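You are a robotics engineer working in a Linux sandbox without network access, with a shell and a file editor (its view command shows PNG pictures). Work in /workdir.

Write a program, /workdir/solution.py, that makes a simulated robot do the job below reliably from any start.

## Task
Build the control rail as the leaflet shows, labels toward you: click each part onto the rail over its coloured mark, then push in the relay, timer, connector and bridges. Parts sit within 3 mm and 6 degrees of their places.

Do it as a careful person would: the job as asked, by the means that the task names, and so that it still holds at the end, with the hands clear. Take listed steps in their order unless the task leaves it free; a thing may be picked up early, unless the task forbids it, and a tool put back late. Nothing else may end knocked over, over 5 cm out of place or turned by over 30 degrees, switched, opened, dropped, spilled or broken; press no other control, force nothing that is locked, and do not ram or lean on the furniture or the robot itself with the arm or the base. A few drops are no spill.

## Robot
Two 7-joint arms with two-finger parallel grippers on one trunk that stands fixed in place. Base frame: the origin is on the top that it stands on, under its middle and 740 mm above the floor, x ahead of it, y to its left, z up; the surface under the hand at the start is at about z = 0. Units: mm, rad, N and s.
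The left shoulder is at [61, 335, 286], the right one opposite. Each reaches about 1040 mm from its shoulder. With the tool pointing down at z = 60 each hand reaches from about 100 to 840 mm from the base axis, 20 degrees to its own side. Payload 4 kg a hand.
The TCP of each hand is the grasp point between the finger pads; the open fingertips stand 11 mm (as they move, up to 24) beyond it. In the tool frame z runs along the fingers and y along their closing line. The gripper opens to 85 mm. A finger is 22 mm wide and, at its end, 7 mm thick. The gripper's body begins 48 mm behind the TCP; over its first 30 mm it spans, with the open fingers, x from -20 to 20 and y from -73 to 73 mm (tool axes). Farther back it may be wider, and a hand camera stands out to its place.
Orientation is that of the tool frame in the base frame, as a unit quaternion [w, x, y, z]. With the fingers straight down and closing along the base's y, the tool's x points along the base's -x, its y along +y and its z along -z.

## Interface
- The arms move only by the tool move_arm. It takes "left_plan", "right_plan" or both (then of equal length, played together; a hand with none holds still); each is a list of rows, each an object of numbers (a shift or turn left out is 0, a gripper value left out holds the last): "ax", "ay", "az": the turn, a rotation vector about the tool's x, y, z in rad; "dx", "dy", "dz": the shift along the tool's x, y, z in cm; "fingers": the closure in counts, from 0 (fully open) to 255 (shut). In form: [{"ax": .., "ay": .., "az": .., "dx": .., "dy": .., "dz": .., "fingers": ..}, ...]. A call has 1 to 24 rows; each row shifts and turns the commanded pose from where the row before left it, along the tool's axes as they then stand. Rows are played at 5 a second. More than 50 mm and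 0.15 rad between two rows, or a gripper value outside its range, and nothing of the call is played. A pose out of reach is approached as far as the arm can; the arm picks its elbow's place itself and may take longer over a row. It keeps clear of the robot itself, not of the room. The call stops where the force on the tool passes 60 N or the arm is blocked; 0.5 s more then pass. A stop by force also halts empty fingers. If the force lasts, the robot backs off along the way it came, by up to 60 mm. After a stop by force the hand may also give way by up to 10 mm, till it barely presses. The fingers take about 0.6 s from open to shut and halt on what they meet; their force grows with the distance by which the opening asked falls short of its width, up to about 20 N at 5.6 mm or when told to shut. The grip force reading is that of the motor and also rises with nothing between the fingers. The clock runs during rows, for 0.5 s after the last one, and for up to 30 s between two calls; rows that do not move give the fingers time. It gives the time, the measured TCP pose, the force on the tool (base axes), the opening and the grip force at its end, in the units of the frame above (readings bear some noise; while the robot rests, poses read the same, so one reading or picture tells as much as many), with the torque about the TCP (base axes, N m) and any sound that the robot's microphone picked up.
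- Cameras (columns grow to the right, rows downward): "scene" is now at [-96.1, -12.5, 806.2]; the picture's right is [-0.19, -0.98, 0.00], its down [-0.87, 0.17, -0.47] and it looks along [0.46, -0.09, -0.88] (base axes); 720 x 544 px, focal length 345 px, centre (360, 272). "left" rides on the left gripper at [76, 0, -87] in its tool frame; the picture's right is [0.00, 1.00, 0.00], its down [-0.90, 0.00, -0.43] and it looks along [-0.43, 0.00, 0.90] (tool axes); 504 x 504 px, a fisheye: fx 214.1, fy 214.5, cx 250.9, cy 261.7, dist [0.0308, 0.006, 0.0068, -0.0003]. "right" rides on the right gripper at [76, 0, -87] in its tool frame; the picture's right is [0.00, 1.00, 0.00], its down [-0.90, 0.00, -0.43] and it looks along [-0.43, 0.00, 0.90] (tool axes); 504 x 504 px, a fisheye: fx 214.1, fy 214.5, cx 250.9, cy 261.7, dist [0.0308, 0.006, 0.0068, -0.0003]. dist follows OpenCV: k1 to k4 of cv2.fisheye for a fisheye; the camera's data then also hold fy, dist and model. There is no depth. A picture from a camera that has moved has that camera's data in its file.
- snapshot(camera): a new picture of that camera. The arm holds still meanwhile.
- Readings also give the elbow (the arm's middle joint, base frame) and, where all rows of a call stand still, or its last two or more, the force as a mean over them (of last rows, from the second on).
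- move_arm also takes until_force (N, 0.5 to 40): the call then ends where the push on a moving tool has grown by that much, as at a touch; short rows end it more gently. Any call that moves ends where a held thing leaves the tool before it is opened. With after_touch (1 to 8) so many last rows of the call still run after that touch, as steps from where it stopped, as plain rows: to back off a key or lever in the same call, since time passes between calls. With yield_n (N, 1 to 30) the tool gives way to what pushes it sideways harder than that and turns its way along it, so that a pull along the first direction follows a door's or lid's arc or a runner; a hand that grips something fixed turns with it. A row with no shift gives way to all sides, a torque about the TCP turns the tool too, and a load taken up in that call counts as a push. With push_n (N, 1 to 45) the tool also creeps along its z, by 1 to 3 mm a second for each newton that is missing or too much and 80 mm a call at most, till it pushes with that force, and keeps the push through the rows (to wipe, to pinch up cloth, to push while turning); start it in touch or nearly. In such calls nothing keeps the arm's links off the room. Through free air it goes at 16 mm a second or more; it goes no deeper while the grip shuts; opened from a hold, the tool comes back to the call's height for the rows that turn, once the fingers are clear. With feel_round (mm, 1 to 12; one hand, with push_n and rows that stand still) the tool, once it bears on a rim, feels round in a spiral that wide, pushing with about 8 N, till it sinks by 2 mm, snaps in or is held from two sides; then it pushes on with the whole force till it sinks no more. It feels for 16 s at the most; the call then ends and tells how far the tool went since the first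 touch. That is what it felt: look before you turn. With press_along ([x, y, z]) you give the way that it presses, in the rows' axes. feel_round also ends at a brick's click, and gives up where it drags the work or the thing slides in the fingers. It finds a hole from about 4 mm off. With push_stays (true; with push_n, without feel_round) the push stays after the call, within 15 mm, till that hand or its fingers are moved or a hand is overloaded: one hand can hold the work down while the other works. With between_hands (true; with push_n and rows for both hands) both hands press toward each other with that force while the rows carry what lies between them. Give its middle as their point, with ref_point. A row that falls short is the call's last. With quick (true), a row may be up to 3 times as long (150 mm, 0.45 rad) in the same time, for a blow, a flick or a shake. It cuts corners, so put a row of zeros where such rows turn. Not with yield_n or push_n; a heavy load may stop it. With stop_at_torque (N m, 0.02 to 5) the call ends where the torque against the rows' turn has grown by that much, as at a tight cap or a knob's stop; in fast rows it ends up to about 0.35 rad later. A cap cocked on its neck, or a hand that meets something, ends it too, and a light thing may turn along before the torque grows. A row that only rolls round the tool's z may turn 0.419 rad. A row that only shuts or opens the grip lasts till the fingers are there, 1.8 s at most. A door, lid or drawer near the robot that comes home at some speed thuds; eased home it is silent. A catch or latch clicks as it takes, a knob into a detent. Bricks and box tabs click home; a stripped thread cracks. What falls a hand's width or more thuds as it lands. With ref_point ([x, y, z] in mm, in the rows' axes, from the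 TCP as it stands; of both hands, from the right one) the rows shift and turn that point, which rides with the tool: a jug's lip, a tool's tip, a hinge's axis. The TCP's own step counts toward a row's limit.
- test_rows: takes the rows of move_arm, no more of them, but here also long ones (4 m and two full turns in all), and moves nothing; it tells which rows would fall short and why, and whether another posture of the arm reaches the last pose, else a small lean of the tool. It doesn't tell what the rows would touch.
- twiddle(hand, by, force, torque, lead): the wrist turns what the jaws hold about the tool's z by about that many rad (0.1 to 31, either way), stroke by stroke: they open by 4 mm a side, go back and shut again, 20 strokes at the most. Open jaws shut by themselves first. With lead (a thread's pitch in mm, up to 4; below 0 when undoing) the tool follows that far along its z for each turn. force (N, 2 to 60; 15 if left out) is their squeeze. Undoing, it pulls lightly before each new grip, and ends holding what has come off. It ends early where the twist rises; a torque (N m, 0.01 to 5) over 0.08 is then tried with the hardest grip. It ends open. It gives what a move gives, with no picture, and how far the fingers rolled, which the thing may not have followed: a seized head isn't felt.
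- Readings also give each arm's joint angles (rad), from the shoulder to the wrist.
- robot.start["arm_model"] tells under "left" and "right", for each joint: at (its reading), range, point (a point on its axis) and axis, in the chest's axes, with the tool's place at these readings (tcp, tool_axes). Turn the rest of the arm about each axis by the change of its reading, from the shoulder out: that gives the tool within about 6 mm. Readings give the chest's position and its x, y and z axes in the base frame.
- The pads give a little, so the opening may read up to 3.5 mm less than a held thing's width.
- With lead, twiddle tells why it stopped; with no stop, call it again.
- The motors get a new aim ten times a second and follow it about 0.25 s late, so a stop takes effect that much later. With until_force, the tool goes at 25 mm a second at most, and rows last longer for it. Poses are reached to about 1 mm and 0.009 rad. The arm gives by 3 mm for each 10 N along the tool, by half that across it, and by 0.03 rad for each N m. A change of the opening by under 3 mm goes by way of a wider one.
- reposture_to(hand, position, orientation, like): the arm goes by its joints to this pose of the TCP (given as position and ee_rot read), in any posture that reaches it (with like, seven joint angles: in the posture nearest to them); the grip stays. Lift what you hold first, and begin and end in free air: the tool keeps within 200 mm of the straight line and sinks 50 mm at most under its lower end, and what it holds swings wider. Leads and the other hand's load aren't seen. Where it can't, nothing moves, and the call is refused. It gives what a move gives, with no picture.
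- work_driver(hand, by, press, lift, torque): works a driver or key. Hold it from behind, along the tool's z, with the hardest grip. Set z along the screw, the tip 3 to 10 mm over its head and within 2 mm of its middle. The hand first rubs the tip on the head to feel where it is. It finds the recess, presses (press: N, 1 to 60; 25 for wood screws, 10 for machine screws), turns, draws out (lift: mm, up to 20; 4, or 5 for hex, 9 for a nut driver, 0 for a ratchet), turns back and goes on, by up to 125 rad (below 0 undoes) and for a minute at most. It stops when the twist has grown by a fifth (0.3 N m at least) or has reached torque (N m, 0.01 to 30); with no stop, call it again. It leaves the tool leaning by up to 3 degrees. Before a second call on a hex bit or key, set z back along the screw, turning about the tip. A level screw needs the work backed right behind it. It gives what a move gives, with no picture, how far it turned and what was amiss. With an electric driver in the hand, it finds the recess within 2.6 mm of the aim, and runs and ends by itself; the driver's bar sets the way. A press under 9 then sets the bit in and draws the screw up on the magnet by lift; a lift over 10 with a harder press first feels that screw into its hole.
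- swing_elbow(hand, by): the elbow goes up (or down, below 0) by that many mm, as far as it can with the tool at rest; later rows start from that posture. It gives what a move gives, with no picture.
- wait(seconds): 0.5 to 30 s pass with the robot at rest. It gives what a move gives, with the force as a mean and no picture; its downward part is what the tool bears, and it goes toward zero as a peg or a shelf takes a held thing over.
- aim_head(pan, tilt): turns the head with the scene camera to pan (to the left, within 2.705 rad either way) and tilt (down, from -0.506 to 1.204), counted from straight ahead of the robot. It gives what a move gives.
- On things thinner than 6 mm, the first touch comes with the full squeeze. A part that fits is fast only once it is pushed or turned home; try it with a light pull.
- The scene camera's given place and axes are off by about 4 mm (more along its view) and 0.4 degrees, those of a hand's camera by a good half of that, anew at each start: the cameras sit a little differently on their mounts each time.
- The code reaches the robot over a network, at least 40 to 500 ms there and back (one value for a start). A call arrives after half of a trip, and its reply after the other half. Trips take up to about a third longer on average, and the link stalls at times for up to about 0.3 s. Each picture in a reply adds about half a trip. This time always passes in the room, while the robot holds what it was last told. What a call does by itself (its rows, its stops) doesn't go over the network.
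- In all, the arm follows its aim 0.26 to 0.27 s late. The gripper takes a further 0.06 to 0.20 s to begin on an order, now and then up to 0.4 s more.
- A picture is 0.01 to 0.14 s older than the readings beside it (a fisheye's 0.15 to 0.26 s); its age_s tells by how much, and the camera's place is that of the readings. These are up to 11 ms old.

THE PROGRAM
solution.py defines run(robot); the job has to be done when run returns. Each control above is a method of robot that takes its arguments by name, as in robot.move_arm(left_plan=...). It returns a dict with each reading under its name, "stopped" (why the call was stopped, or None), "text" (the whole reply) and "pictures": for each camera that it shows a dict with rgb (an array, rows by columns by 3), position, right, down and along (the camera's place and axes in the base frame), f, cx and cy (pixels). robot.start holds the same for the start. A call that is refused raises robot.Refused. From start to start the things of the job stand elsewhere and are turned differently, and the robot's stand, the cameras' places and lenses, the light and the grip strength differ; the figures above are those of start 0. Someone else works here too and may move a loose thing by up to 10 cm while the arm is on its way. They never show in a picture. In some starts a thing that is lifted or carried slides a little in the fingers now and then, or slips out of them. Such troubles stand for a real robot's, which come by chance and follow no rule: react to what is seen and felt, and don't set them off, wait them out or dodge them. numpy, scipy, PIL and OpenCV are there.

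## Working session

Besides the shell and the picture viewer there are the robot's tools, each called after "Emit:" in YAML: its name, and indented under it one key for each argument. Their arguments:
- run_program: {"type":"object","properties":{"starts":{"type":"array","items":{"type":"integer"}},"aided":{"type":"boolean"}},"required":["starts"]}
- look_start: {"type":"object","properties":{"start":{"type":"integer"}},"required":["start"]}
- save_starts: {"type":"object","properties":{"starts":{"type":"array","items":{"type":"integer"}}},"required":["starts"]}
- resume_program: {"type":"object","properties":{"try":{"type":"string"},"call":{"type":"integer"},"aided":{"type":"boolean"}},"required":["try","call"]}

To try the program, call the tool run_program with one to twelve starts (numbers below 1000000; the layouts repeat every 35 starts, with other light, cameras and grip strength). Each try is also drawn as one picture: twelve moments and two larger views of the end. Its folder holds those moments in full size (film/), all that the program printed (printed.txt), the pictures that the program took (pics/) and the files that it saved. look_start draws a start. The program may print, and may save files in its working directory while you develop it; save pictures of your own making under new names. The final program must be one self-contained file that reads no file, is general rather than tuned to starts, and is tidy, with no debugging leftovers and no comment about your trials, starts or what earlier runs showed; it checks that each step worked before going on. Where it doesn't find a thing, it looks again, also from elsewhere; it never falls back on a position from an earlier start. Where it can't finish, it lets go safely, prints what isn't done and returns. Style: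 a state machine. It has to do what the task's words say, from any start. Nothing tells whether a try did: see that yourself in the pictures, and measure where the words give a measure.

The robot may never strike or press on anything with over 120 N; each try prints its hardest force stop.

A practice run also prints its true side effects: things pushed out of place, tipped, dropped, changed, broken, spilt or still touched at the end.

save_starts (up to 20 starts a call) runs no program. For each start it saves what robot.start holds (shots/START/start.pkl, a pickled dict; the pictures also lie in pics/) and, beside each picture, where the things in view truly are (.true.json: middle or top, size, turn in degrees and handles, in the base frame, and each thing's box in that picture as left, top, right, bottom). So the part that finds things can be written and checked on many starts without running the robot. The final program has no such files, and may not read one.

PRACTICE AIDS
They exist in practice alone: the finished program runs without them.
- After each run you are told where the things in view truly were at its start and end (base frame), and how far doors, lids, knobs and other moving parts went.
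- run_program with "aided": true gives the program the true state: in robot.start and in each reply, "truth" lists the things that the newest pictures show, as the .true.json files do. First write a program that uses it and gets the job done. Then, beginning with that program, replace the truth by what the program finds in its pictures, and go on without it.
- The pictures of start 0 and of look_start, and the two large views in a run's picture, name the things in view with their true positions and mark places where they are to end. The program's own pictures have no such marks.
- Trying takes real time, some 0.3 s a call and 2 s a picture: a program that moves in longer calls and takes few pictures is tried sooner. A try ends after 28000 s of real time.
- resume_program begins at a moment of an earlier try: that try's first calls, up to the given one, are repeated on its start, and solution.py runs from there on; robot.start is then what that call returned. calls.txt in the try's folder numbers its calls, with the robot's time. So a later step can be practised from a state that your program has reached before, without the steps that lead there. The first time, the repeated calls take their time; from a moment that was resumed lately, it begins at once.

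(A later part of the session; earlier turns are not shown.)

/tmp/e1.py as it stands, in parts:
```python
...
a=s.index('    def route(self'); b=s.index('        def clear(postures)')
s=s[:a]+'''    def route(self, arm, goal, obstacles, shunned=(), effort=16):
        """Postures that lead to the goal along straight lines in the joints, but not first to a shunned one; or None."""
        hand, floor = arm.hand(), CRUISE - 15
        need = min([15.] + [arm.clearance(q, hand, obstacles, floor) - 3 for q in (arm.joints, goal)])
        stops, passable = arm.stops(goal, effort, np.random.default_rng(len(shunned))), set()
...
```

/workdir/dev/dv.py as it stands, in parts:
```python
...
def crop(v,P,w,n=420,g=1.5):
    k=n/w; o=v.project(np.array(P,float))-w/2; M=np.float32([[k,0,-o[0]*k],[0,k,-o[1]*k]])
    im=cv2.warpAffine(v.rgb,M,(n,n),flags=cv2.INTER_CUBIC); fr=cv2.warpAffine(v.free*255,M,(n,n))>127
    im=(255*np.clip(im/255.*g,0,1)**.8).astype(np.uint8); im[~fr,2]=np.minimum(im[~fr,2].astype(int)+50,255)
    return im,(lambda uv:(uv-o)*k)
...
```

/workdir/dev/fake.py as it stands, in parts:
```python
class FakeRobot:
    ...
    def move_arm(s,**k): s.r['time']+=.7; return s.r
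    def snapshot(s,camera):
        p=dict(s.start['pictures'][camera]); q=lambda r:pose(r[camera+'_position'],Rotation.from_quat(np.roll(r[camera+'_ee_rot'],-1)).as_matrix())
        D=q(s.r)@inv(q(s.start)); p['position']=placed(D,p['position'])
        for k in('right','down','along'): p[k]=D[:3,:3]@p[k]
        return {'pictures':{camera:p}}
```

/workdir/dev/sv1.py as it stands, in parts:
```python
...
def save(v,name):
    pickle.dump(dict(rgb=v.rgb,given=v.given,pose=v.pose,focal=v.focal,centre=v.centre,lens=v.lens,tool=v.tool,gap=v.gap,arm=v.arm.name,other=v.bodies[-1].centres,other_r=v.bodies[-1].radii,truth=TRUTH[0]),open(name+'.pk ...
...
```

View /workdir/runs/040_start3519/film.png

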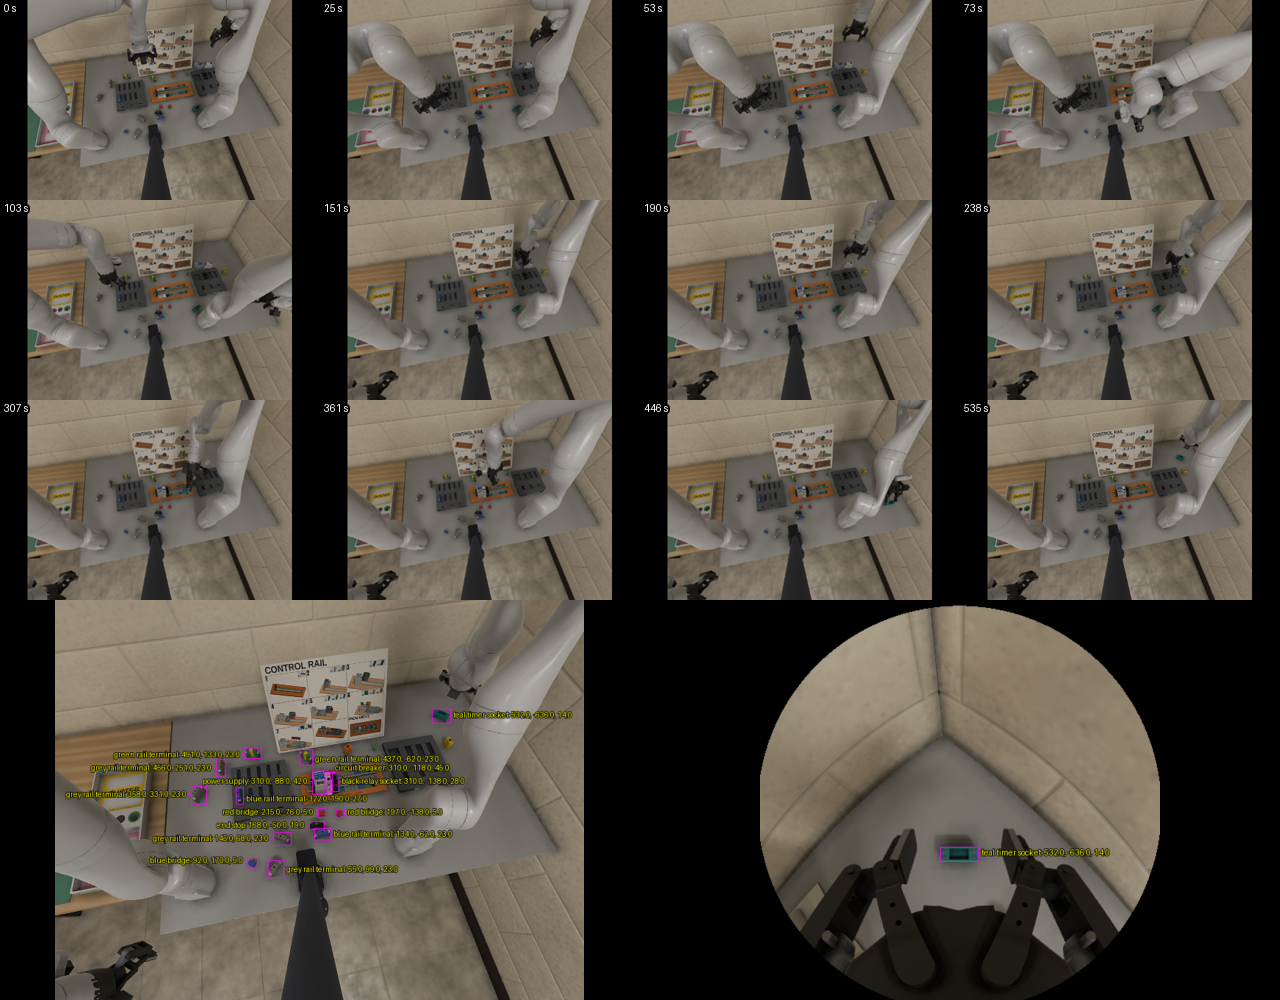

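```bash
cd /workdir && sed -n 185,279p runs/040_start3519/calls.txt | awk '{printf "%s:%s:%s  ", $1,$2,$4} END {print ""}'; cat src/i_plan.py | sed -n 1,295p
```

```text
185:295.3:move_arm  186:297.1:move_arm  187:298.5:move_arm  188:300.1:move_arm  189:306.5:reposture_to  190:314.8:reposture_to  191:319.9:reposture_to  192:324.0:move_arm  193:324.9:move_arm  194:326.3:move_arm  195:327.7:move_arm  196:329.6:reposture_to  197:333.7:move_arm  198:334.5:move_arm  199:335.9:move_arm  200:337.3:move_arm  201:342.3:reposture_to  202:345.9:reposture_to  203:349.9:move_arm  204:350.8:move_arm  205:352.2:move_arm  206:353.6:move_arm  207:360.6:reposture_to  208:368.3:reposture_to  209:372.6:reposture_to  210:376.6:move_arm  211:377.4:move_arm  212:378.8:move_arm  213:380.3:move_arm  214:383.0:reposture_to  215:387.1:move_arm  216:387.9:move_arm  217:389.3:move_arm  218:390.7:move_arm  219:392.9:reposture_to  220:397.0:move_arm  221:397.8:move_arm  222:399.2:move_arm  223:400.6:move_arm  224:402.9:reposture_to  225:406.8:move_arm  226:407.6:move_arm  227:409.1:move_arm  228:410.5:move_arm  229:412.5:reposture_to  230:415.2:reposture_to  231:419.2:move_arm  232:420.1:move_arm  233:422.2:move_arm  234:423.6:move_arm  235:426.9:reposture_to  236:431.0:move_arm  237:431.8:move_arm  238:433.2:move_arm  239:434.6:move_arm  240:437.9:reposture_to  241:439.3:reposture_to  242:443.2:move_arm  243:444.0:move_arm  244:445.4:move_arm  245:446.9:move_arm  246:452.6:reposture_to  247:459.8:reposture_to  248:464.7:reposture_to  249:468.8:move_arm  250:469.6:move_arm  251:471.0:move_arm  252:472.5:move_arm  253:478.1:reposture_to  254:480.7:reposture_to  255:483.3:reposture_to  256:487.4:move_arm  257:488.2:move_arm  258:489.6:move_arm  259:491.0:move_arm  260:493.3:reposture_to  261:495.4:reposture_to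  262:499.3:move_arm  263:500.1:move_arm  264:501.6:move_arm  265:503.0:move_arm  266:506.4:reposture_to  267:509.9:reposture_to  268:514.3:reposture_to  269:518.4:move_arm  270:519.2:move_arm  271:520.6:move_arm  272:522.0:move_arm  273:524.7:reposture_to  274:528.7:move_arm  275:529.8:move_arm  276:531.0:move_arm  277:532.4:move_arm  278:533.8:move_arm  279:534.8:move_arm  


# ------------------------------------------------------------------------------------- planning

STEEPEST = 62.    # the most that the tool may lean at the table
TURN_COST = 8.    # the cost of each quarter turn that is left for another pick
FACES = [np.eye(3), rot('y', 90), rot('y', -90), rot('x', 90), rot('x', -90), rot('x', 180)]
Grip = namedtuple('Grip', 'tool width span opening cost')   # tool is in the part's frame; span is the width, if askew
Reach = namedtuple('Reach', 'tool hover joints cost')       # joints is the posture at hover, clear above tool
Pick = namedtuple('Pick', 'part arm grip reach purpose more cost')    # more is the number of picks still to follow


def hover_over(T, hand):
    """The pose on the way out from T at which the hand is high enough to travel."""
    return pose(way_out(T) * max(CRUISE - hand.bottom(T), 25) / way_out(T)[2]) @ T


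def clearances(tools, hand, obstacles, enough=6.):
    """For each of some similar tool poses, the hand's least distance from the table and the obstacles."""
    found = [np.zeros(0)]
    for i in range(0, len(tools), 64):
        points = hand.centres @ tools[i:i + 64, :3, :3].transpose(0, 2, 1) + tools[i:i + 64, None, :3, 3]
        least = np.minimum(points[..., 2] - hand.radii, enough)
        middles = points.mean(0)
        spread = length(points - middles).max(0) + hand.radii
        for obstacle in obstacles:
            near = obstacle.distance(middles) - spread < enough
            if near.any():
                least[:, near] = np.minimum(least[:, near], obstacle.distance(points[:, near]) - hand.radii[near])
        found.append(least.min(1))
    return np.concatenate(found)


def grips_on(kind, hold, R, offsets, depths):
    """Tool poses in a part's frame that grip a hold with the tool turned by R; the width gripped; their costs."""
    middle, width = hold.mean(0), round(abs(R[:, 1]) @ (hold[1] - hold[0]))
    ticks = [[middle[k]] if abs(R[k, 1]) > .5 else spaced(*hold[:, k], 1.) for k in range(3)]
    face = (np.stack(np.meshgrid(*ticks), -1).reshape(-1, 3) - middle) @ R
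    offsets, tips = np.array(offsets, float), face[:, 2].min() - .5 + np.array(depths)
    across, along = 1. * (abs(face[:, 0] - offsets[:, None]) < PAD_WIDTH / 2), 1. * (face[:, 2] < tips[:, None])
    area = across @ along.T + 1e-6
    lever = (across * face[:, 0]) @ along.T / area - (kind.shape.middle - middle) @ R[:, 0]
    i, j = np.nonzero(area > 45)
    tools = np.tile(pose(R=R), (len(i), 1, 1))
    tools[:, :3, 3] = middle + np.c_[offsets[i], np.zeros(len(i)), tips[j] - tip_reach(width)] @ R.T
    return tools, width, 70 / area[i, j] + abs(lever[i, j]) / 15


def resting(kind, R):
    """The pose of a part that is turned by R and stands on the table at the origin."""
    return pose(-R @ kind.shape.middle * (1, 1, 0) - UP * (kind.shape.corners @ R[2]).min(), R)


def squared(R, k):
    """The turn R, with that one of its axes which is nearest to the frame's axis k laid along it."""
    axis = R[:, abs(R[k]).argmax()]
    return Rotation.align_vectors([np.eye(3)[k] * np.sign(axis[k])], [axis])[0].as_matrix() @ R


def squeezed(part):
    """A part in the tool frame, once the pads have centred and squared it."""
    return Part(part.kind, pose(part.middle * (1, 0, 1), squared(part.pose[:3, :3], 1)) @ pose(-part.shape.middle))


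def settled(part):
    """A part as it comes to rest on the table."""
    return Part(part.kind, pose(part.middle * (1, 1, 0)) @ resting(part.kind, squared(part.pose[:3, :3], 2)))


def turns_needed(kind, R):
    """How many quarter turns a part is from standing upright or, for a bridge, from that or from lying flat."""
    turns = lean_of(R[:3, 2]) / 90
    return round(turns * (1 - abs(R[2, 1])) if kind in BRIDGES else turns, 1)


class Planner:
    """Chooses grips and postures that keep clear of everything."""

    def __init__(self, rig, bench):
        self.rig, self.bench = rig, bench
        self.failed = []    # arms with tool poses that did not work
        self.used = []      # spots on which a part was set down

    def obstacles(self, place, but=None):
        bench = self.bench
        things = bench.fixed + bench.loose + bench.tall + MAST + [arm.column for arm in self.rig.arms]
        return [thing for thing in things if thing is not but and thing.distance(place[None])[0] < 300]

    def reach(self, arm, T, width, load, empty=False):
        """How an arm comes down to T; with its load or, if empty, to fetch it. None if it cannot."""
        laden = hand_balls(width, load)
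        found = self.rig.best_posture(arm, T, hand_balls(width), 3.)
        hover = hover_over(T, hand_balls(85) if empty else laden)
        if not found or any(arm.follow(found[0], high) is None for high in (hover, hover_over(T, laden))):
            return None
        joints = arm.follow(found[0], hover)
        if arm.clearance(joints, hand_balls(85) if empty else laden, self.rig.fixtures(arm)) < 5:
            return None
        repeats = sum(length((T - U)[:3, 3]) < 40 and angle_of(inv(U) @ T) < 20
                      for other, U in self.failed if other is arm)
        room = gap_to(placed(T, laden.centres), laden.radii, [self.rig.other(arm).column], 70.)
        return Reach(T, hover, joints, .5 * found[1] + 2.5 * repeats + (70 - room) / 20)

    def best_grip(self, part, tools, width, costs, skew=0):
        """The best of some grips that is free to be taken, or None. A skew turns the hand about the vertical."""
        obstacles = self.obstacles(part.middle)
        if not len(tools) or lean_of(-(part.pose @ tools[0])[:3, 2]) > STEEPEST:
            return None
        span = width
        if skew:
            tools = inv(part.pose) @ pose(part.middle, rot('z', skew)) @ pose(-part.middle) @ part.pose @ tools
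            span = 2 * abs(local(tools[0], part.shape.corners)[:, 1]).max()
        order = np.argsort(costs)
        order = order[clearances(part.pose @ tools[order], hand_balls(span + 3), obstacles, 1.) >= .9]
        way = way_out(part.pose @ tools[0])
        path = np.array([pose(way * h) for h in (4, 8, 13, 19, 26, 35, 48, 65, 90)])
        best = None
        for i, opening in itertools.product(order[np.unique(np.geomspace(1, len(order), 24).astype(int)) - 1]
                                            if len(order) else (), (span + 15, span + 7)):
            if best is None or costs[i] + 4 / 6 < best.cost:
                T, hand = part.pose @ tools[i], hand_balls(opening)
                room = min(clearances(path @ T, hand, obstacles).min(), clearances(T[None], hand, obstacles)[0] * 5)
                if room > 1.5 and (best is None or costs[i] + 4 / room < best.cost):
                    best = Grip(tools[i], width, span, min(opening, 85), costs[i] + 4 / room)
        return best

    def mounting(self, arm, load, width, goal):
        """How an arm brings the part in its hand to its place, or None."""
        obstacles, found = self.obstacles(goal[:3, 3]), []
        for twin in load.kind.twins:
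            T = goal @ twin @ inv(load.pose)
            room = min(clearances(T[None], hand_balls(width + more), obstacles)[0] for more in (0, 6))
            reach = room > -.3 and lean_of(-T[:3, 2]) < 20 and self.reach(arm, T, width, load)
            found += [reach._replace(cost=reach.cost + 1 / np.clip(room, .3, 3))] if reach else []
        return min(found, key=lambda reach: reach.cost, default=None)

    def fetchers(self, kind, goal):
        """The arms that should pick a part up: those that reach its place or, for a bridge, their partners."""
        tools = [goal @ facing_down(UP * 60, yaw) for yaw in (0, 180)]
        able = [arm for arm in self.rig.arms if any(self.rig.best_posture(arm, T, hand_balls(40)) for T in tools)]
        return [self.rig.other(arm) for arm in able] if kind in BRIDGES else able

    def free_spots(self, arm, fetchers, but):
        """The roomiest places on the bare table that an arm and one of the fetchers reach."""
        bench = self.bench
        spots = bench.cells[4:-4:3, 18:-18:3].reshape(-1, 3) * (1, 1, 0)
        easy = {arm: abs(length((spots - arm.shoulder)[:, :2]) - 485) < 175 for arm in self.rig.arms}
        spots = spots[easy[arm] & np.any([easy[other] for other in fetchers or [arm]], 0) & (spots[:, 0] > 100)]
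        things = [thing for thing in bench.fixed + bench.loose + bench.leads if thing is not but]
        room = np.min([thing.shape.hull.distance(local(thing.pose, spots + UP * 10)) for thing in things]
                      + [thing.distance(spots + UP * z) - 60 for thing in bench.tall + MAST for z in (10, 70)]
                      + [other.column.distance(spots) - 90 for other in self.rig.arms], 0)
        worth = np.minimum(room, 65) - .04 * length(spots - bench.board.middle)
        for place in self.used + [T[:3, 3] for _, T in self.failed]:
            worth -= 25 * (length((spots - place)[:, :2]) < 50)
        chosen = []
        for _ in range(8):
            chosen.append(spots[worth.argmax()])
            worth[length(spots - chosen[-1]) < 70] = -1e9
        return chosen

    def set_downs(self, arm, load, width, goal, but=None):
        """Ways to set the part in an arm's hand down on the table: the most upright first, the best at each spot."""
        kind, hands = load.kind, [hand_balls(width + 12), hand_balls(width, load)]
        spots = self.free_spots(arm, self.fetchers(kind, goal), but)
        for R in sorted(FACES, key=lambda R: (turns_needed(kind, R), abs(R[2]) @ kind.shape.size)):
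            T = resting(kind, R) @ inv(load.pose)
            lift = max(0., 1 - clearances(T[None], hand_balls(width), [])[0])
            for rank, spot in enumerate(spots) if lean_of(-T[:3, 2]) < STEEPEST + 3 and lift < 3 else ():
                obstacles, found = self.obstacles(spot, but), []
                for yaw in range(0, 360, 45):
                    U = pose(spot + UP * lift, rot('z', yaw)) @ T
                    path = np.array([raised(U, h) for h in (6, 30, 60)])
                    if all(clearances(path, hand, obstacles).min() > 5.5 for hand in hands):
                        found += filter(None, [self.reach(arm, U, width, load)])
                for reach in sorted(found, key=lambda reach: reach.cost)[:2]:
                    yield reach._replace(cost=reach.cost + .2 * rank + TURN_COST * turns_needed(kind, R))

    def leads_on(self, part, goal):
        """Whether a part, were it to lie so, could be picked up in a way that takes it nearer to its place."""
        turns = turns_needed(part.kind, part.pose[:3, :3])
        self.bench.loose.append(part)
        picks = self.weigh(part, (self.picks_to_set_down if turns else self.picks_to_fit)(part, goal), 3)
        self.bench.loose.remove(part)
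        return any(pick.more <= turns and pick.reach.cost < 2.5 for pick in picks)

    def setting_down(self, arm, load, width, goal):
        """How an arm sets the part in its hand down so that it is best picked up again; or None."""
        ways = sorted(itertools.islice(self.set_downs(arm, load, width, goal), 12), key=lambda reach: reach.cost)
        good = (way for way in ways if way.cost < ways[0].cost + TURN_COST / 2
                and self.leads_on(settled(Part(load.kind, way.tool @ load.pose)), goal))
        return next(itertools.chain(good, ways), None)

    def pressing(self, part):
        """An arm, and how it brings its shut fingers onto the top of a fitted part; or None."""
        obstacles, top = self.obstacles(part.middle), part.kind.holds[0][1, 2] + tip_reach(0)
        for x, y, yaw in itertools.product((0, 3, -3, 6, -6, 10), (0, 8), (0, 180)):
            T = part.pose @ facing_down((x, y, top), yaw)
            if clearances(raised(T, 3)[None], hand_balls(0), obstacles)[0] > 2:
                ways = [(arm, self.reach(arm, T, 0, None)) for arm in self.rig.arms]
                if any(reach for _, reach in ways):
                    return min([way for way in ways if way[1]], key=lambda way: way[1].cost)
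        return None

    def meeting(self, giver, load, width):
        """Where an arm offers a bridge, held by its ends, to the other one: the Reach of each, or None."""
        taker, found = self.rig.other(giver), []
        for x, z in itertools.product((330, 280, 380, 230), (165, 220)):
            T = facing_down((x, 0, z), math.copysign(90, taker.shoulder[1]), 45)
            T = T if (T @ load.pose)[2, 2] > 0 else T @ pose(R=rot('z', 180))
            offer = self.rig.best_posture(giver, T, hand_balls(width, load), 20.)
            for yaw in (0, 180) if offer else ():
                U = T @ load.pose @ facing_down((0, 0, load.kind.holds[0][1, 2] - 7 + tip_reach(9)), yaw)
                hover = U @ pose((0, 0, -75))
                take = self.rig.best_posture(taker, hover, hand_balls(85), 20.)
                if take and taker.follow(take[0], U) is not None:
                    repeats = sum(length((V - T)[:3, 3]) < 30 or length((V - U)[:3, 3]) < 30 for _, V in self.failed)
                    found.append((Reach(T, T, offer[0], .3 * offer[1] + repeats + z / 200),
                                  Reach(U, hover, take[0], .3 * take[1])))
        return min(found, key=lambda pair: pair[0].cost + pair[1].cost, default=None)

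    def picks_to_mount(self, part, goal):
        """Picks after which the part can go straight to its place."""
        obstacles = self.obstacles(goal[:3, 3], part)
        for yaw in (0, 180):
            tools, width, costs = grips_on(part.kind, part.kind.holds[0], rot('z', yaw) @ rot('y', 180), range(-9, 10),
                                           (7, 9, 11, 12, 13, 16, 20, 24))
            for twin in part.kind.twins:
                room = np.minimum(*(clearances(goal @ twin @ tools, hand_balls(width + more), obstacles, 3.)
                                    for more in (0, 6)))
                keep = room > 1
                grip = self.best_grip(part, tools[keep], width, costs[keep] + 3 / room[keep] - .5)
                for arm in self.rig.arms if grip else ():
                    yield arm, grip, 'carry', lambda load: self.mounting(arm, load, width, goal)

    def picks_to_hand_over(self, part, goal):
        """Picks of a lying bridge by its ends that leave its top free."""
        for yaw, pitch in itertools.product((90, 270), (90, -90)):
            R = rot('z', yaw) @ rot('y', pitch)
            tools, width, costs = grips_on(part.kind, part.kind.holds[0], R, [-12 * R[2, 0]], (7, 8))
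            grip = self.best_grip(part, tools, width, costs + 1)
            for arm in self.fetchers(part.kind, goal) if grip else ():
                yield arm, grip, 'hand_over', lambda load: (self.meeting(arm, load, width) or [None])[0]

    def picks_to_fit(self, part, goal):
        yield from self.picks_to_mount(part, goal)
        if part.kind in BRIDGES:
            yield from self.picks_to_hand_over(part, goal)

    def picks_to_set_down(self, part, goal, skews=(0,)):
        """Picks after which the part can be set down in the open, turned toward upright."""
        kind, options = part.kind, []
        closings = [*rot('z', [0, 90, 180, 270]), *rot('x', [90, -90])]
        for hold, closing, pitch in itertools.product(kind.holds, closings, range(0, 360, 15)):
            turn = closing @ rot('y', pitch)
            leans = [lean_of(-R @ turn[:, 2]) for R in [part.pose[:3, :3]] + FACES]
            faces = [(turns_needed(kind, FACES[i]), lean, i) for i, lean in enumerate(leans[1:]) if lean <= STEEPEST]
            across_pins = kind in BRIDGES and hold is kind.holds[1]
            if leans[0] <= STEEPEST and faces and not (across_pins and (pitch % 90 or not round(turn[2, 1]))):
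                turns, lean, i = min(faces)
                tools, width, costs = grips_on(kind, hold, turn, range(-12, 13, 3), np.arange(6, 28, 1.5))
                lift = np.maximum(0, 1.5 - clearances(resting(kind, FACES[i]) @ tools, hand_balls(width), []))
                costs += TURN_COST * turns + (leans[0] / 55) ** 2 + (lean / 55) ** 2 + lift / 2
                costs += 2 * across_pins
                if (lift < 3).any():
                    options.append((costs[lift < 3].min(), tools[lift < 3], width, costs[lift < 3], turns))
        for (_, tools, width, costs, turns), skew in itertools.product(sorted(options, key=lambda o: o[0]), skews):
            grip = self.best_grip(part, tools, width, costs + 3 - TURN_COST * turns + abs(skew) / 15, skew)
            for arm in self.rig.arms if grip else ():
                yield arm, grip, 'set_down', lambda load: next(self.set_downs(arm, load, width, goal, part), None)

    def weigh(self, part, options, enough=8):
        """The first few options that an arm can carry out, with their whole costs."""
        picks = []
        for arm, grip, purpose, onward in options:
            load = Part(part.kind, inv(grip.tool))
            reach = self.reach(arm, part.pose @ grip.tool, grip.width, load, empty=True)
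            then = reach and onward(load)
            if then:
                more = 1 + turns_needed(part.kind, (then.tool @ load.pose)[:3, :3]) if purpose == 'set_down' else 0
                picks.append(Pick(part, arm, grip, reach, purpose, more, grip.cost + reach.cost + then.cost))
            if len(picks) >= enough:
                break
        return picks

    def pick(self, parts, goal, aside=False):
        """The best way to pick up one of the parts for the goal or, with aside, to take it out of the way; or None."""
        picks = [pick for part in parts if not aside for pick in self.weigh(part, self.picks_to_fit(part, goal))]
        for part in parts:
            if min([pick.cost for pick in picks], default=99) > 6.5:
                picks += self.weigh(part, self.picks_to_set_down(part, goal), 6)
        for part in parts:
            if min([pick.cost for pick in picks], default=99) > 13:
                picks += self.weigh(part, self.picks_to_set_down(part, goal, (12, -12, 24, -24)), 4)
        return min(picks, key=lambda pick: pick.cost, default=None)
```

```bash
cd /workdir && cat > dev/probe_state.py <<'EOF'
import numpy as np
def show(tag, r):
    print(tag, {k: (np.round(v, 2).tolist() if not isinstance(v, (str, type(None))) else v) for k, v in r.items()
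                if k.startswith('right_') or k in ('time', 'stopped')})
    print(r.get('text', '')[:1500])
def run(robot):
    show('start', robot.start)
    show('wait', robot.wait(seconds=1))
    robot.snapshot(camera='right')
    r = robot.move_arm(right_plan=[{'dz': 0.}] * 3)
    show('still', r)
EOF
cp dev/probe_state.py solution.py
```

```text
(no output)
```

Emit:
resume_program:
  try: "040_start3519"
  call: 192
  aided: true

```text
start 3519: the program ran to its end; ended at 326 s after 3 calls; force stops 0; side effects: none; picture: runs/041_start3519/film.png
truly, at the start (base frame, mm): red bridge middle [197.0, -138.0, 5.0], turned 145.0 degrees; red bridge middle [215.0, -76.0, 5.0], turned -93.0 degrees; blue bridge middle [92.0, 170.0, 5.0], turned -127.0 degrees; power supply middle [479.0, -428.0, 28.0], turned 114.0 degrees; circuit breaker middle [464.0, -500.0, 32.0], turned -18.0 degrees; black relay socket middle [385.0, -450.0, 18.0], turned -90.0 degrees; teal timer socket middle [148.0, -307.0, 14.0], turned -154.0 degrees; grey rail terminal middle [456.0, 251.0, 23.0], turned -97.0 degrees; grey rail terminal middle [55.0, 99.0, 23.0], turned -138.0 degrees; grey rail terminal middle [145.0, 68.0, 23.0], turned -34.0 degrees; grey rail terminal middle [358.0, 331.0, 23.0], turned 59.0 degrees; blue rail terminal middle [134.0, -62.0, 23.0], turned 6.0 degrees; blue rail terminal middle [322.0, 190.0, 27.0], turned -90.0 degrees; green rail terminal middle [491.0, 133.0, 23.0], turned -14.0 degrees; green rail terminal middle [437.0, -62.0, 23.0], turned 127.0 degrees; end stop middle [168.0, -50.0, 19.0], turned -5.0 degrees
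truly, at the end (base frame, mm): red bridge middle [197.0, -138.0, 5.0], turned 145.0 degrees; red bridge middle [215.0, -76.0, 5.0], turned -93.0 degrees; blue bridge middle [92.0, 170.0, 5.0], turned -127.0 degrees; power supply middle [310.0, -88.0, 42.0], turned -90.0 degrees; circuit breaker middle [310.0, -118.0, 45.0], turned -90.0 degrees; black relay socket middle [310.0, -138.0, 29.0], turned -90.0 degrees; teal timer socket middle [147.0, -310.0, 14.0], turned -156.0 degrees; grey rail terminal middle [456.0, 251.0, 23.0], turned -97.0 degrees; grey rail terminal middle [55.0, 99.0, 23.0], turned -138.0 degrees; grey rail terminal middle [145.0, 68.0, 23.0], turned -34.0 degrees; grey rail terminal middle [358.0, 331.0, 23.0], turned 59.0 degrees; blue rail terminal middle [134.0, -62.0, 23.0], turned 6.0 degrees; blue rail terminal middle [322.0, 190.0, 27.0], turned -90.0 degrees; green rail terminal middle [491.0, 133.0, 23.0], turned -14.0 degrees; green rail terminal middle [437.0, -62.0, 23.0], turned 127.0 degrees; end stop middle [168.0, -50.0, 19.0], turned -5.0 degrees
, 0.0, 1.0]]
head pan, tilt: [-0.19, 1.14]
wait {'stopped': None, 'time': 324.9, 'right_position': [507.9, -535.9, 37.2], 'right_ee_rot': [-0.15, 0.85, 0.35, 0.36], 'right_force': [0.4, 0.3, 0.5], 'right_mean force': [-0.1, 0.12, -0.11], 'right_torque': [-0.01, -0.01, 0.03], 'right_finger_gap': 0.0, 'right_grip_force': 18.1, 'right_joint angles': [-0.86, 0.92, 0.05, 1.8, -1.13, 0.95, 2.61], 'right_elbow': [276.5, -587.7, 538.5]}
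time: 324.9
left_position: [-142.9, 377.3, 195.0]
left_ee_rot: [0.001, 0.885, 0.465, -0.002]
left_force: [-0.5, 0.2, -0.4]
left_mean force: [-0.14, 0.08, -0.08]
left_torque: [-0.01, 0.0, 0.0]
left_finger_gap: 85.2
left_grip_force: 0.1
left_joint angles: [-1.775, -0.209, 0.99, 2.368, 0.227, 0.901, 1.646]
left_elbow: [70.3, 246.8, 697.8]
right_position: [507.9, -535.9, 37.2]
right_ee_rot: [-0.147, 0.853, 0.353, 0.355]
right_force: [0.4, 0.3, 0.5]
right_mean force: [-0.1, 0.12, -0.11]
right_torque: [-0.01, -0.01, 0.03]
right_finger_gap: 0.0
right_grip_force: 18.1
right_joint angles: [-0.857, 0.918, 0.052, 1.796, -1.127, 0.949, 2.613]
right_elbow: [276.5, -587.7, 538.5]
chest position: [-0.1, 0.1, 285.9]
chest axes: [[1.0, 0.0, 0.0], [0.0, 1.0, 0.0], [0.0, 0.0, 1.0]]
head pan, tilt: [-0.19, 1.14]
still {'stopped': None, 'time': 326.3, 'right_position': [507.9, -535.9, 37.2], 'right_ee_rot': [-0.15, 0.85, 0.35, 0.36], 'right_force': [-1.0, 0.0, -0.1], 'right_mean force': [0.2, -0.08, -0.15], 'right_torque': [0.03, 0.01, 0.08], 'right_finger_gap': 0.0, 'right_grip_force': 18.6, 'right_joint angles': [-0.86, 0.92, 0.05, 1.8, -1.13, 0.95, 2.61], 'right_elbow': [276.5, -587.7, 538.5]}
time: 326.3
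left_position: [-142.9, 377.3, 195.0]
left_ee_rot: [0.001, 0.885, 0.465, -0.002]
left_force: [-0.1, -0.1, -0.9]
left_mean force: [-0.12, -0.1, -0.12]
left_torque: [-0.01, 0.02, -0.01]
left_finger_gap: 85.2
left_grip_force: 0.0
left_joint angles: [-1.775, -0.209, 0.99, 2.368, 0.227, 0.901, 1.646]
left_elbow: [70.3, 246.8, 697.8]
right_position: [507.9, -535.9, 37.2]
right_ee_rot: [-0.148, 0.853, 0.353, 0.355]
right_force: [-1.0, 0.0, -0.1]
right_mean force: [0.2, -0.08, -0.15]
right_torque: [0.03, 0.01, 0.08]
right_finger_gap: 0.0
right_grip_force: 18.6
right_joint angles: [-0.857, 0.918, 0.052, 1.796, -1.127, 0.949, 2.613]
right_elbow: [276.5, -587.7, 538.5]
right joints allow a turn about the tool's z of: [5.76, -2.269]
chest position: [-0.1, 0.1, 285.9]
chest axes: [[1.0, 0.0, 0.0], [0.0, 1.0, 0.0], [0.0, 0.0, 1.0]]
head pan, tilt: [-0.19, 1.14]
```

```bash
cd /workdir && cp final_v2.py solution.py && head -30 runs/041_start3519/printed.txt | cut -c1-700; ls runs/041_start3519/pics runs/040_start3519/pics runs/040_start3519/film | tail -90 | tr '\n' ' '; diff <(cut -d' ' -f1- runs/041_start3519/calls.txt | head -192) <(head -192 runs/040_start3519/calls.txt) | head -20
```

```text
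start {'stopped': None, 'time': 323.3, 'right_position': [508.0, -536.0, 37.1], 'right_ee_rot': [-0.15, 0.85, 0.35, 0.36], 'right_force': [-0.1, -0.9, -0.4], 'right_torque': [0.0, 0.01, -0.02], 'right_finger_gap': 0.0, 'right_grip_force': 18.4, 'right_joint angles': [-0.86, 0.92, 0.05, 1.79, -1.13, 0.95, 2.61], 'right_elbow': [276.5, -587.7, 538.5]}
time: 323.3
left_position: [-142.9, 377.3, 195.0]
left_ee_rot: [0.001, 0.885, 0.465, -0.002]
left_force: [0.2, 0.2, 0.2]
left_torque: [-0.01, -0.02, 0.02]
left_finger_gap: 85.2
left_grip_force: 0.1
left_joint angles: [-1.775, -0.208, 0.99, 2.368, 0.227, 0.901, 1.646]
left_elbow: [70.3, 246.8, 697.8]
right_position: [508.0, -536.0, 37.1]
right_ee_rot: [-0.149, 0.853, 0.353, 0.355]
right_force: [-0.1, -0.9, -0.4]
right_torque: [0.0, 0.01, -0.02]
right_finger_gap: 0.0
right_grip_force: 18.4
right_joint angles: [-0.859, 0.92, 0.052, 1.794, -1.129, 0.951, 2.613]
right_elbow: [276.5, -587.7, 538.5]
right joints allow a turn about the tool's z of: [5.76, -2.269]
chest position: [-0.1, 0.1, 285.9]
chest axes: [[1.0, 0.0, 0.0], [0.0, 1.0, 0.0], [0.0, 0.0, 1.0]]
head pan, tilt: [-0.19, 1.14]
wait {'stopped': None, 'time': 324.9, 'right_position': [507.9, -535.9, 37.2], 'right_ee_rot': [-0.15, 0.85, 0.35, 0.36], 'right_force': [0.4, 0.3, 0.5], 'right_mean force': [-0.1, 0.12, -0.11], 'right_torque': [-0.01, -0.01, 0.03], 'right_finger_gap': 0.0, 'right_grip_force': 18.1, 'right_joint angles': [-0.86, 0.92, 0.05, 1.8, -1.13, 0.95, 2.61], 'right_elbow': [276.5, -587.7, 538.5]}
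time: 324.9
left_position: [-142.9, 377.3, 195.0]
left_ee_rot: [0.001, 0.885, 0.465, -0.002]
left_force: [-0.5, 0.2, -0.4]
left_mean force: [-0.14, 0.08, -0.08]
left_torque: [-0.01, 0.0, 0.0]
left_finger_gap: 85.2
10_446s.png 11_535s.png  runs/040_start3519/pics: 000_left.json 000_left.png 000_right.json 000_right.png 000_scene.json 000_scene.png 004_left.json 004_left.png 008_left.json 008_left.png 012_left.json 012_left.png 018_right.json 018_right.png 022_right.json 022_right.png 026_right.json 026_right.png 030_right.json 030_right.png 033_right.json 033_right.png 037_right.json 037_right.png 040_right.json 040_right.png 044_right.json 044_right.png 047_right.json 047_right.png 051_right.json 051_right.png 056_right.json 056_right.png 059_right.json 059_right.png 063_left.json 063_left.png 067_left.json 067_left.png 070_left.json 070_left.png 074_left.json 074_left.png 078_left.json 078_left.png 081_left.json 081_left.png 086_left.json 086_left.png 090_right.json 090_right.png 097_right.json 097_right.png 103_right.json 103_right.png 108_right.json 108_right.png 127_right.json 127_right.png 131_right.json 131_right.png 137_right.json 137_right.png 143_right.json 143_right.png 149_right.json 149_right.png 167_right.json 167_right.png 171_right.json 171_right.png 177_right.json 177_right.png 183_right.json 183_right.png 188_right.json 188_right.png 206_right.json 206_right.png 211_right.json 211_right.png  runs/041_start3519/pics: 227_right.json 227_right.png 5,139c5,139
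< 5 12.7 s move_arm
< 6 12.8 s snapshot
< 7 18.4 s reposture_to
< 8 19.2 s move_arm
< 9 19.3 s snapshot
< 10 24.8 s reposture_to
< 11 29.5 s reposture_to
< 12 30.3 s move_arm
< 13 30.4 s snapshot
< 14 36.2 s reposture_to
< 15 37.0 s move_arm
< 16 37.1 s snapshot
< 17 42.9 s reposture_to
< 18 43.6 s move_arm
< 19 43.7 s snapshot
< 20 53.0 s reposture_to
< 21 54.0 s move_arm
< 22 54.1 s snapshot
< 23 55.7 s reposture_to
```

```bash
cd /workdir && sed -n 176,196p runs/041_start3519/calls.txt; ls runs/040_start3519/film; python - <<'EOF'
from PIL import Image
import glob
fs=sorted(glob.glob('runs/040_start3519/film/*.png'))
ims=[Image.open(f) for f in fs]
print([i.size for i in ims])
W=Image.new('RGB',(1500,1000))
for k,(f,c) in enumerate([(fs[8],(450,190)),(fs[9],(395,185)),(fs[10],(565,240))]):
    im=Image.open(f).crop((c[0]-62,c[1]-62,c[0]+63,c[1]+63)).resize((500,500),Image.LANCZOS)
    W.paste(im,(k*500,0))
W.paste(Image.open('runs/040_start3519/pics/211_right.png'),(0,500))
W.paste(Image.open('runs/041_start3519/pics/227_right.png'),(504,500))
W.save('v/a.png')
EOF
```

```text
176 279.6 s move_arm
177 279.7 s snapshot
178 285.3 s reposture_to
179 286.9 s reposture_to
180 287.7 s move_arm
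181 287.8 s snapshot
182 290.9 s move_arm
183 292.6 s move_arm
184 294.2 s move_arm
185 295.0 s move_arm
186 296.7 s move_arm
187 298.1 s move_arm
188 300.1 s move_arm
189 306.4 s reposture_to
190 314.4 s reposture_to
191 319.3 s reposture_to
192 323.3 s move_arm
193 324.9 s wait
194 325.0 s snapshot
195 326.3 s move_arm
00_0s.png
01_25s.png
02_53s.png
03_73s.png
04_103s.png
05_151s.png
06_190s.png
07_238s.png
08_307s.png
09_361s.png
10_446s.png
11_535s.png
[(640, 400), (640, 400), (640, 400), (640, 400), (640, 400), (640, 400), (640, 400), (640, 400), (640, 400), (640, 400), (640, 400), (640, 400)]
```

View /workdir/v/a.png

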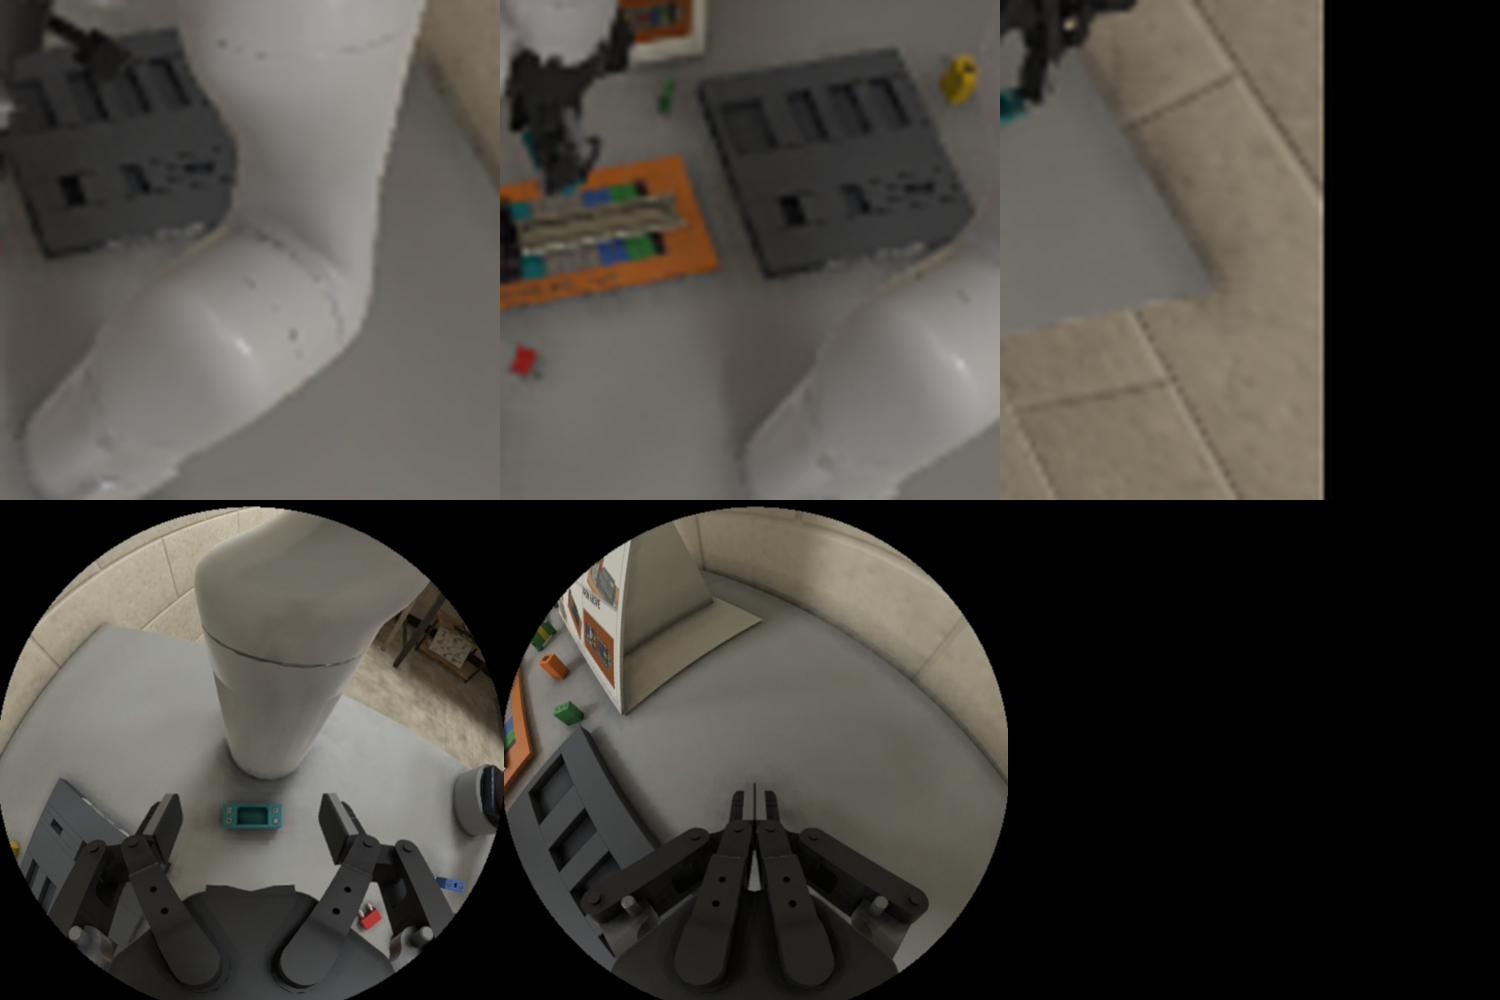

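```bash
cd /workdir && cat src/b_parts.py | sed -n 1,133p; cat src/c_gripper.py; cat > dev/probe_state.py <<'EOF'
import numpy as np
from scipy.spatial.transform import Rotation
def show(tag, r):
    print(tag, {k: (np.round(v, 2).tolist() if not isinstance(v, (str, type(None))) else v) for k, v in r.items()
                if k in ('time', 'stopped', 'right_position', 'right_ee_rot', 'right_force', 'right_finger_gap', 'right_grip_force')})
    for t in r.get('truth') or []:
        if 'teal' in str(t): print('   ', t)
def run(robot):
    r = robot.start
    show('start', r)
    show('pic', robot.snapshot(camera='right'))
    R = Rotation.from_quat(np.roll(r['right_ee_rot'], -1)).as_matrix()
    d = R.T @ np.array([0, 0, .7])
    for n in (3, 5):
        r = robot.move_arm(right_plan=[dict(dx=d[0], dy=d[1], dz=d[2])] * n)
        show('up', r)
        show('pic', robot.snapshot(camera='right'))
EOF
cp dev/probe_state.py solution.py
```

```text
# ------------------------------------------------------------------------------- the kit's parts

BOARD_TOP, RAIL_TOP, FOOT = 11.7, 19.4, 5.7
SEAT = RAIL_TOP - FOOT
TRAY_TOP, TRAY_FLOOR = 16., 4.
COLOURS = ['plain', 'dark', 'red', 'orange', 'yellow', 'green', 'teal', 'blue']


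def footed(width, span, top):
    """A body on the two feet that reach round the rail."""
    return [box(width, span, FOOT, top), box(width, (18.6, span / 2), 0, FOOT), box(width, (-span / 2, -18.6), 0, FOOT)]


def pocketed(width, span, floor, top, x, y):
    """A footed body with a pocket, x wide, between the limits y."""
    return footed(width, span, floor) + [
        box(width, (-span / 2, y[0]), floor, top), box(width, (y[1], span / 2), floor, top),
        box((-width / 2, -x / 2), y, floor, top), box((x / 2, width / 2), y, floor, top)]


def circles(xs, ys, z, radius=3.2):
    """The borders of screw heads or other round marks."""
    ring = [(radius * math.cos(a), radius * math.sin(a)) for a in np.arange(7) * np.pi / 3]
    return [((x + a[0], y + a[1], z), (x + b[0], y + b[1], z)) for x in xs for y in ys for a, b in zip(ring, ring[1:])]


class Kind:
    """A kind of part. holds are the boxes that may be gripped; to fit it, the first one is gripped along y.

    paint lists boxes within which it has another colour; lines are the borders of its prints."""

    def __init__(self, name, colour, boxes, holds, paint=(), lines=(), step=3., two_way=True):
        self.name, self.colour, self.two_way = name, colour, two_way
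        self.shape = Shape(boxes, lines, step)
        self.holds = [np.array(h, float) for h in holds]
        self.paint = np.full(len(self.shape.skin), COLOURS.index(colour))
        for other, region in paint:
            self.paint[Shape([region], step=0).distance(self.shape.skin) < 0] = COLOURS.index(other)
        self.twins = [np.eye(4), pose(R=rot('z', 180))][:1 + two_way]


def socket(name, colour):
    return Kind(name, colour, pocketed(21.8, 55.8, 20, 27.8, 16.8, (-14.9, 14.9)), [box(22, 56, 2, 28)],
                [('plain', box(16, y, 27, 29)) for y in ((-25, -19), (19, 25))], circles((-5, 5), (-22, 22), 27.8))


def terminal(name, colour, paint=(), lines=outline(4.6, 4.6, 45.8)):
    labels = [('plain', box(10, y, 30, 32)) for y in ((-25, -18.5), (18.5, 25))]
    return Kind(name, colour, footed(11.9, 51.8, 31) + [box(11.9, 36, 31, 45.8)],
                [box(12, 36, 31, 46), box(12, 52, 2, 31)], labels + list(paint),
                lines + circles([0], (-11.5, 11.5), 45.8))


def plug(name, colour, x, y, z, marks, lines):
    return Kind(name, colour, [box(x - .7, y - .7, .1, z - .4)], [box(x, y, 0, z)],
                [('dark', box(mx, my, z - 1, z)) for mx, my in marks], lines, step=2.)


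def bridge(name, colour):
    pins = [box((x - 1.7, x + 1.7), 2.4, 1.5, 11.3) for x in (-6.2, 6.2)]
    return Kind(name, colour, [box(22.3, 8.4, 11.3, 26.7)] + pins, [box(23, 9, 11, 27), box(17, 8, 0, 27)],
                [('plain', box(30, 30, 0, 11.2))], step=2.)


SUPPLY = Kind('power supply', 'plain', pocketed(39.6, 55.9, 47, 55.9, 24.8, (-21.5, -10.6)), [box(40, 56, 6, 56)],
              [('blue', box(34, (-4, 24), 55, 57))], outline(34, (-4, 24), 55.9), step=4., two_way=False)
TOGGLE = box(13.4, (-13.9, -7.5), 55.8, 62.3)
BREAKER = Kind('breaker', 'plain', footed(17.8, 55.9, 39.6) + [box(17.8, 35.8, 39.6, 55.8), TOGGLE],
               [box(18, 36, 40, 56), box(18, 56, 2, 40)], [('dark', box(14, (-14, -7), 56, 63))],
               circles([0], (-23, 23), 39.6), two_way=False)
BLACK_SOCKET, TEAL_SOCKET = socket('black socket', 'dark'), socket('teal socket', 'teal')
GREY, BLUE = terminal('grey terminal', 'plain'), terminal('blue terminal', 'blue')
GREEN = terminal('green terminal', 'green', [('yellow', box(13, 13, 15, 47))], outline(11.9, 13, 45.8)[::2])
END_STOP = Kind('end stop', 'dark', footed(9.7, 45.8, 21.2) + [box(9.7, 29.6, 21.2, 37.5)],
                [box(10, 30, 21, 38), box(10, 46, 2, 21)], lines=circles([0], [0], 37.5))
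RELAY = plug('relay', 'orange', 16, 29, 36, [(7, 12)], outline(7, 12, 35.6))
TIMER = plug('timer', 'yellow', 16, 29, 36, [(6, 9)], circles([0], [0], 36.2, 5))
CONNECTOR = plug('connector', 'green', 24, 10, 26, [], circles((-7.5, 0, 7.5), [0], 25.6, 1.8))
RED_BRIDGE, BLUE_BRIDGE = bridge('red bridge', 'red'), bridge('blue bridge', 'blue')
SOCKETS, BLOCKS, BRIDGES = (BLACK_SOCKET, TEAL_SOCKET), (RELAY, TIMER, CONNECTOR), (RED_BRIDGE, BLUE_BRIDGE)

# The leaflet's steps: the rail's parts from the left, then each plug with its hosts and its seat in them.
ON_RAIL = [SUPPLY, BREAKER, BLACK_SOCKET, TEAL_SOCKET] + 4 * [GREY] + 2 * [BLUE] + 2 * [GREEN] + [END_STOP]
PLUGS = [(RELAY, (2,), (0, 0, 20)), (TIMER, (3,), (0, 0, 20)), (CONNECTOR, (0,), (0, -16.05, 47)),
         (RED_BRIDGE, (4, 5), (0, 0, 35)), (RED_BRIDGE, (6, 7), (0, 0, 35)), (BLUE_BRIDGE, (8, 9), (0, 0, 35))]
KIT = ON_RAIL + [kind for kind, _, _ in PLUGS]
KINDS = list(dict.fromkeys(KIT))
VIVID = [kind for kind in KINDS if kind.paint.max() > 1]
WIDTHS = np.array([np.ptp(kind.holds[0][:, 0]) for kind in ON_RAIL])
MARKS = np.cumsum(WIDTHS + .4) - (WIDTHS + .4) / 2 - (WIDTHS + .4).sum() / 2


def board_shape():
    """The board with its rail, its own end stop and its marks, about the middle of the marks."""
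    lines = []
    borders = [-106.1, 106.1] + [MARKS[i] - WIDTHS[i] / 2 - .2 for i in (2, 3, 4, 8, 10, 12)]
    for s in (-1, 1):
        lines += [((u - w / 2 + 2, s * 39.45, BOARD_TOP), (u + w / 2 - 2, s * 39.45, BOARD_TOP))
                  for u, w in zip(MARKS, WIDTHS)]
        lines += [((u, s * y, BOARD_TOP), (u, s * (y + 4), BOARD_TOP)) for u in borders for y in (22, 26, 30, 34)]
    rail = [box((-131.9, 126.9), y, RAIL_TOP - 1, RAIL_TOP) for y in ((12.5, 17.55), (-17.55, -12.5))]
    stop = [box((-116.8, -107.1), 45.6, RAIL_TOP, 34.8), box((-116.8, -107.1), 29.6, 34.8, 51)]
    return Shape([box((-152.4, 146.7), 119.55, 0, BOARD_TOP)] + rail + stop, lines, 6.)


def tray_shape(pockets):
    """A tray with pockets, each given by its middle and its size."""
    holes = sorted((x - w / 2, x + w / 2, y - d / 2, y + d / 2) for x, y, w, d in pockets)
    levels = sorted({-105, 105} | {y for hole in holes for y in hole[2:]})
    boxes = [box(200, 210, 0, TRAY_FLOOR)]
    for band in zip(levels, levels[1:]):
        walls = [-100] + [x for hole in holes if hole[2] < np.mean(band) < hole[3] for x in hole[:2]] + [100]
        boxes += [box(span, band, TRAY_FLOOR, TRAY_TOP) for span in zip(walls[::2], walls[1::2])]
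    return Shape(boxes, step=6.)


BOARD = board_shape()
POCKETS = [[(x, y, 13, 53) for x in (-72, -36, 0, 36) for y in (67.3, -18.5)] + [(72, 67.3, 11, 47)]
           + [(x, -85.5, 17, 5) for x in (-60, 0, 60)],
           [(x, 44.5, w, 57) for x, w in ((-70, 41), (-12, 23), (30, 23), (69.5, 19))]
           + [(-60, -50, 17, 30), (0, -50, 17, 30), (60, -50, 25, 11)]]
TRAYS = [tray_shape(pockets) for pockets in POCKETS]


class Part(Thing):
    """A part of the kit. score is the evidence for it in the pictures, support the share of its edges that was seen."""

    def __init__(self, kind, T):
        super().__init__(kind.shape, T)
        self.kind, self.score, self.support = kind, 0., 0.
        self.step = None    # the leaflet's step in which it was fitted


# ------------------------------------------------------------------------------------- gripper

PAD_WIDTH = 22.
CAMERA = np.array([76., 0., -87.])


def tip_reach(gap):
    """How far the fingertips stand beyond the TCP at an opening."""
    return math.sqrt(57.3 ** 2 - (gap / 2 - 5.3) ** 2) - 32.7


def closure(gap):
    return int(np.clip((85.2 - gap) / .334, 0, 255))


def finger_links(gap):
    """One finger's links as (spheres' centres, radius), in the tool frame."""
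    y, tip = gap / 2, tip_reach(gap)
    knuckle, root = np.array([y + 7.5, tip - 44.5]), np.array([13.2, -77.5])
    elbow = np.array([y + 25.5, tip - 51])
    swing = math.atan2(*(knuckle - root)[::-1]) - .87
    crank = np.array([30.6, -83.5]) + 31.7 * np.array([math.cos(swing - .12), math.sin(swing - .12)])

    def link(a, b, xs, n):
        return np.array([(x, *p) for x in xs for p in np.linspace(a, b, n)])

    pad = [(x, y + dy, tip - dz) for dy in (0, 7.5) for dz in (0, 4, 9, 15, 22, 30, 38)
           for x in np.linspace(-11, 11, 7 if dz == 0 else 3)]
    return [(np.array(pad), 0.), (link((y + 9.5, tip - 10), (y + 9.5, tip - 28), (-3.5, 3.5), 4), 4.),
            (link((y + 10, tip - 32), elbow, (-6.5, 6.5), 4), 7.), (link(knuckle, root, (-12, 0, 12), 7), 7.5),
            (link(elbow, crank, (-7, 7), 5), 8.)]


PALM = [(np.array([(x, y, -86.) for x in (-18, 18) for y in (-24, 0, 24)]), 20.),
        (np.array([(x, y, -68.) for x in (-31, 31) for y in (-17, 0, 17)]), 7.), (np.array([(0, 0, -118.)]), 42.)]
BEHIND_LENS = [(np.array([(78, 0, -103.), (56, 0, -122.)]), 24.),
               (np.array([(58, y, -158.) for y in (-26, 0, 26)]), 23.),
               (np.array([(0, 0, -160.), (0, 0, -200.)]), 46.)]


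def hand_pieces(gap):
    links = finger_links(gap)
    return links + [(p * (1, -1, 1), r) for p, r in links] + PALM


def hand_balls(gap, load=None):
    """The gripper with its camera and with the part that it holds, in the tool frame."""
    pieces = hand_pieces(gap) + BEHIND_LENS + ([(load.corners, 0.)] if load else [])
    return Balls(np.concatenate([p for p, _ in pieces]), np.concatenate([[r] * len(p) for p, r in pieces]))
```

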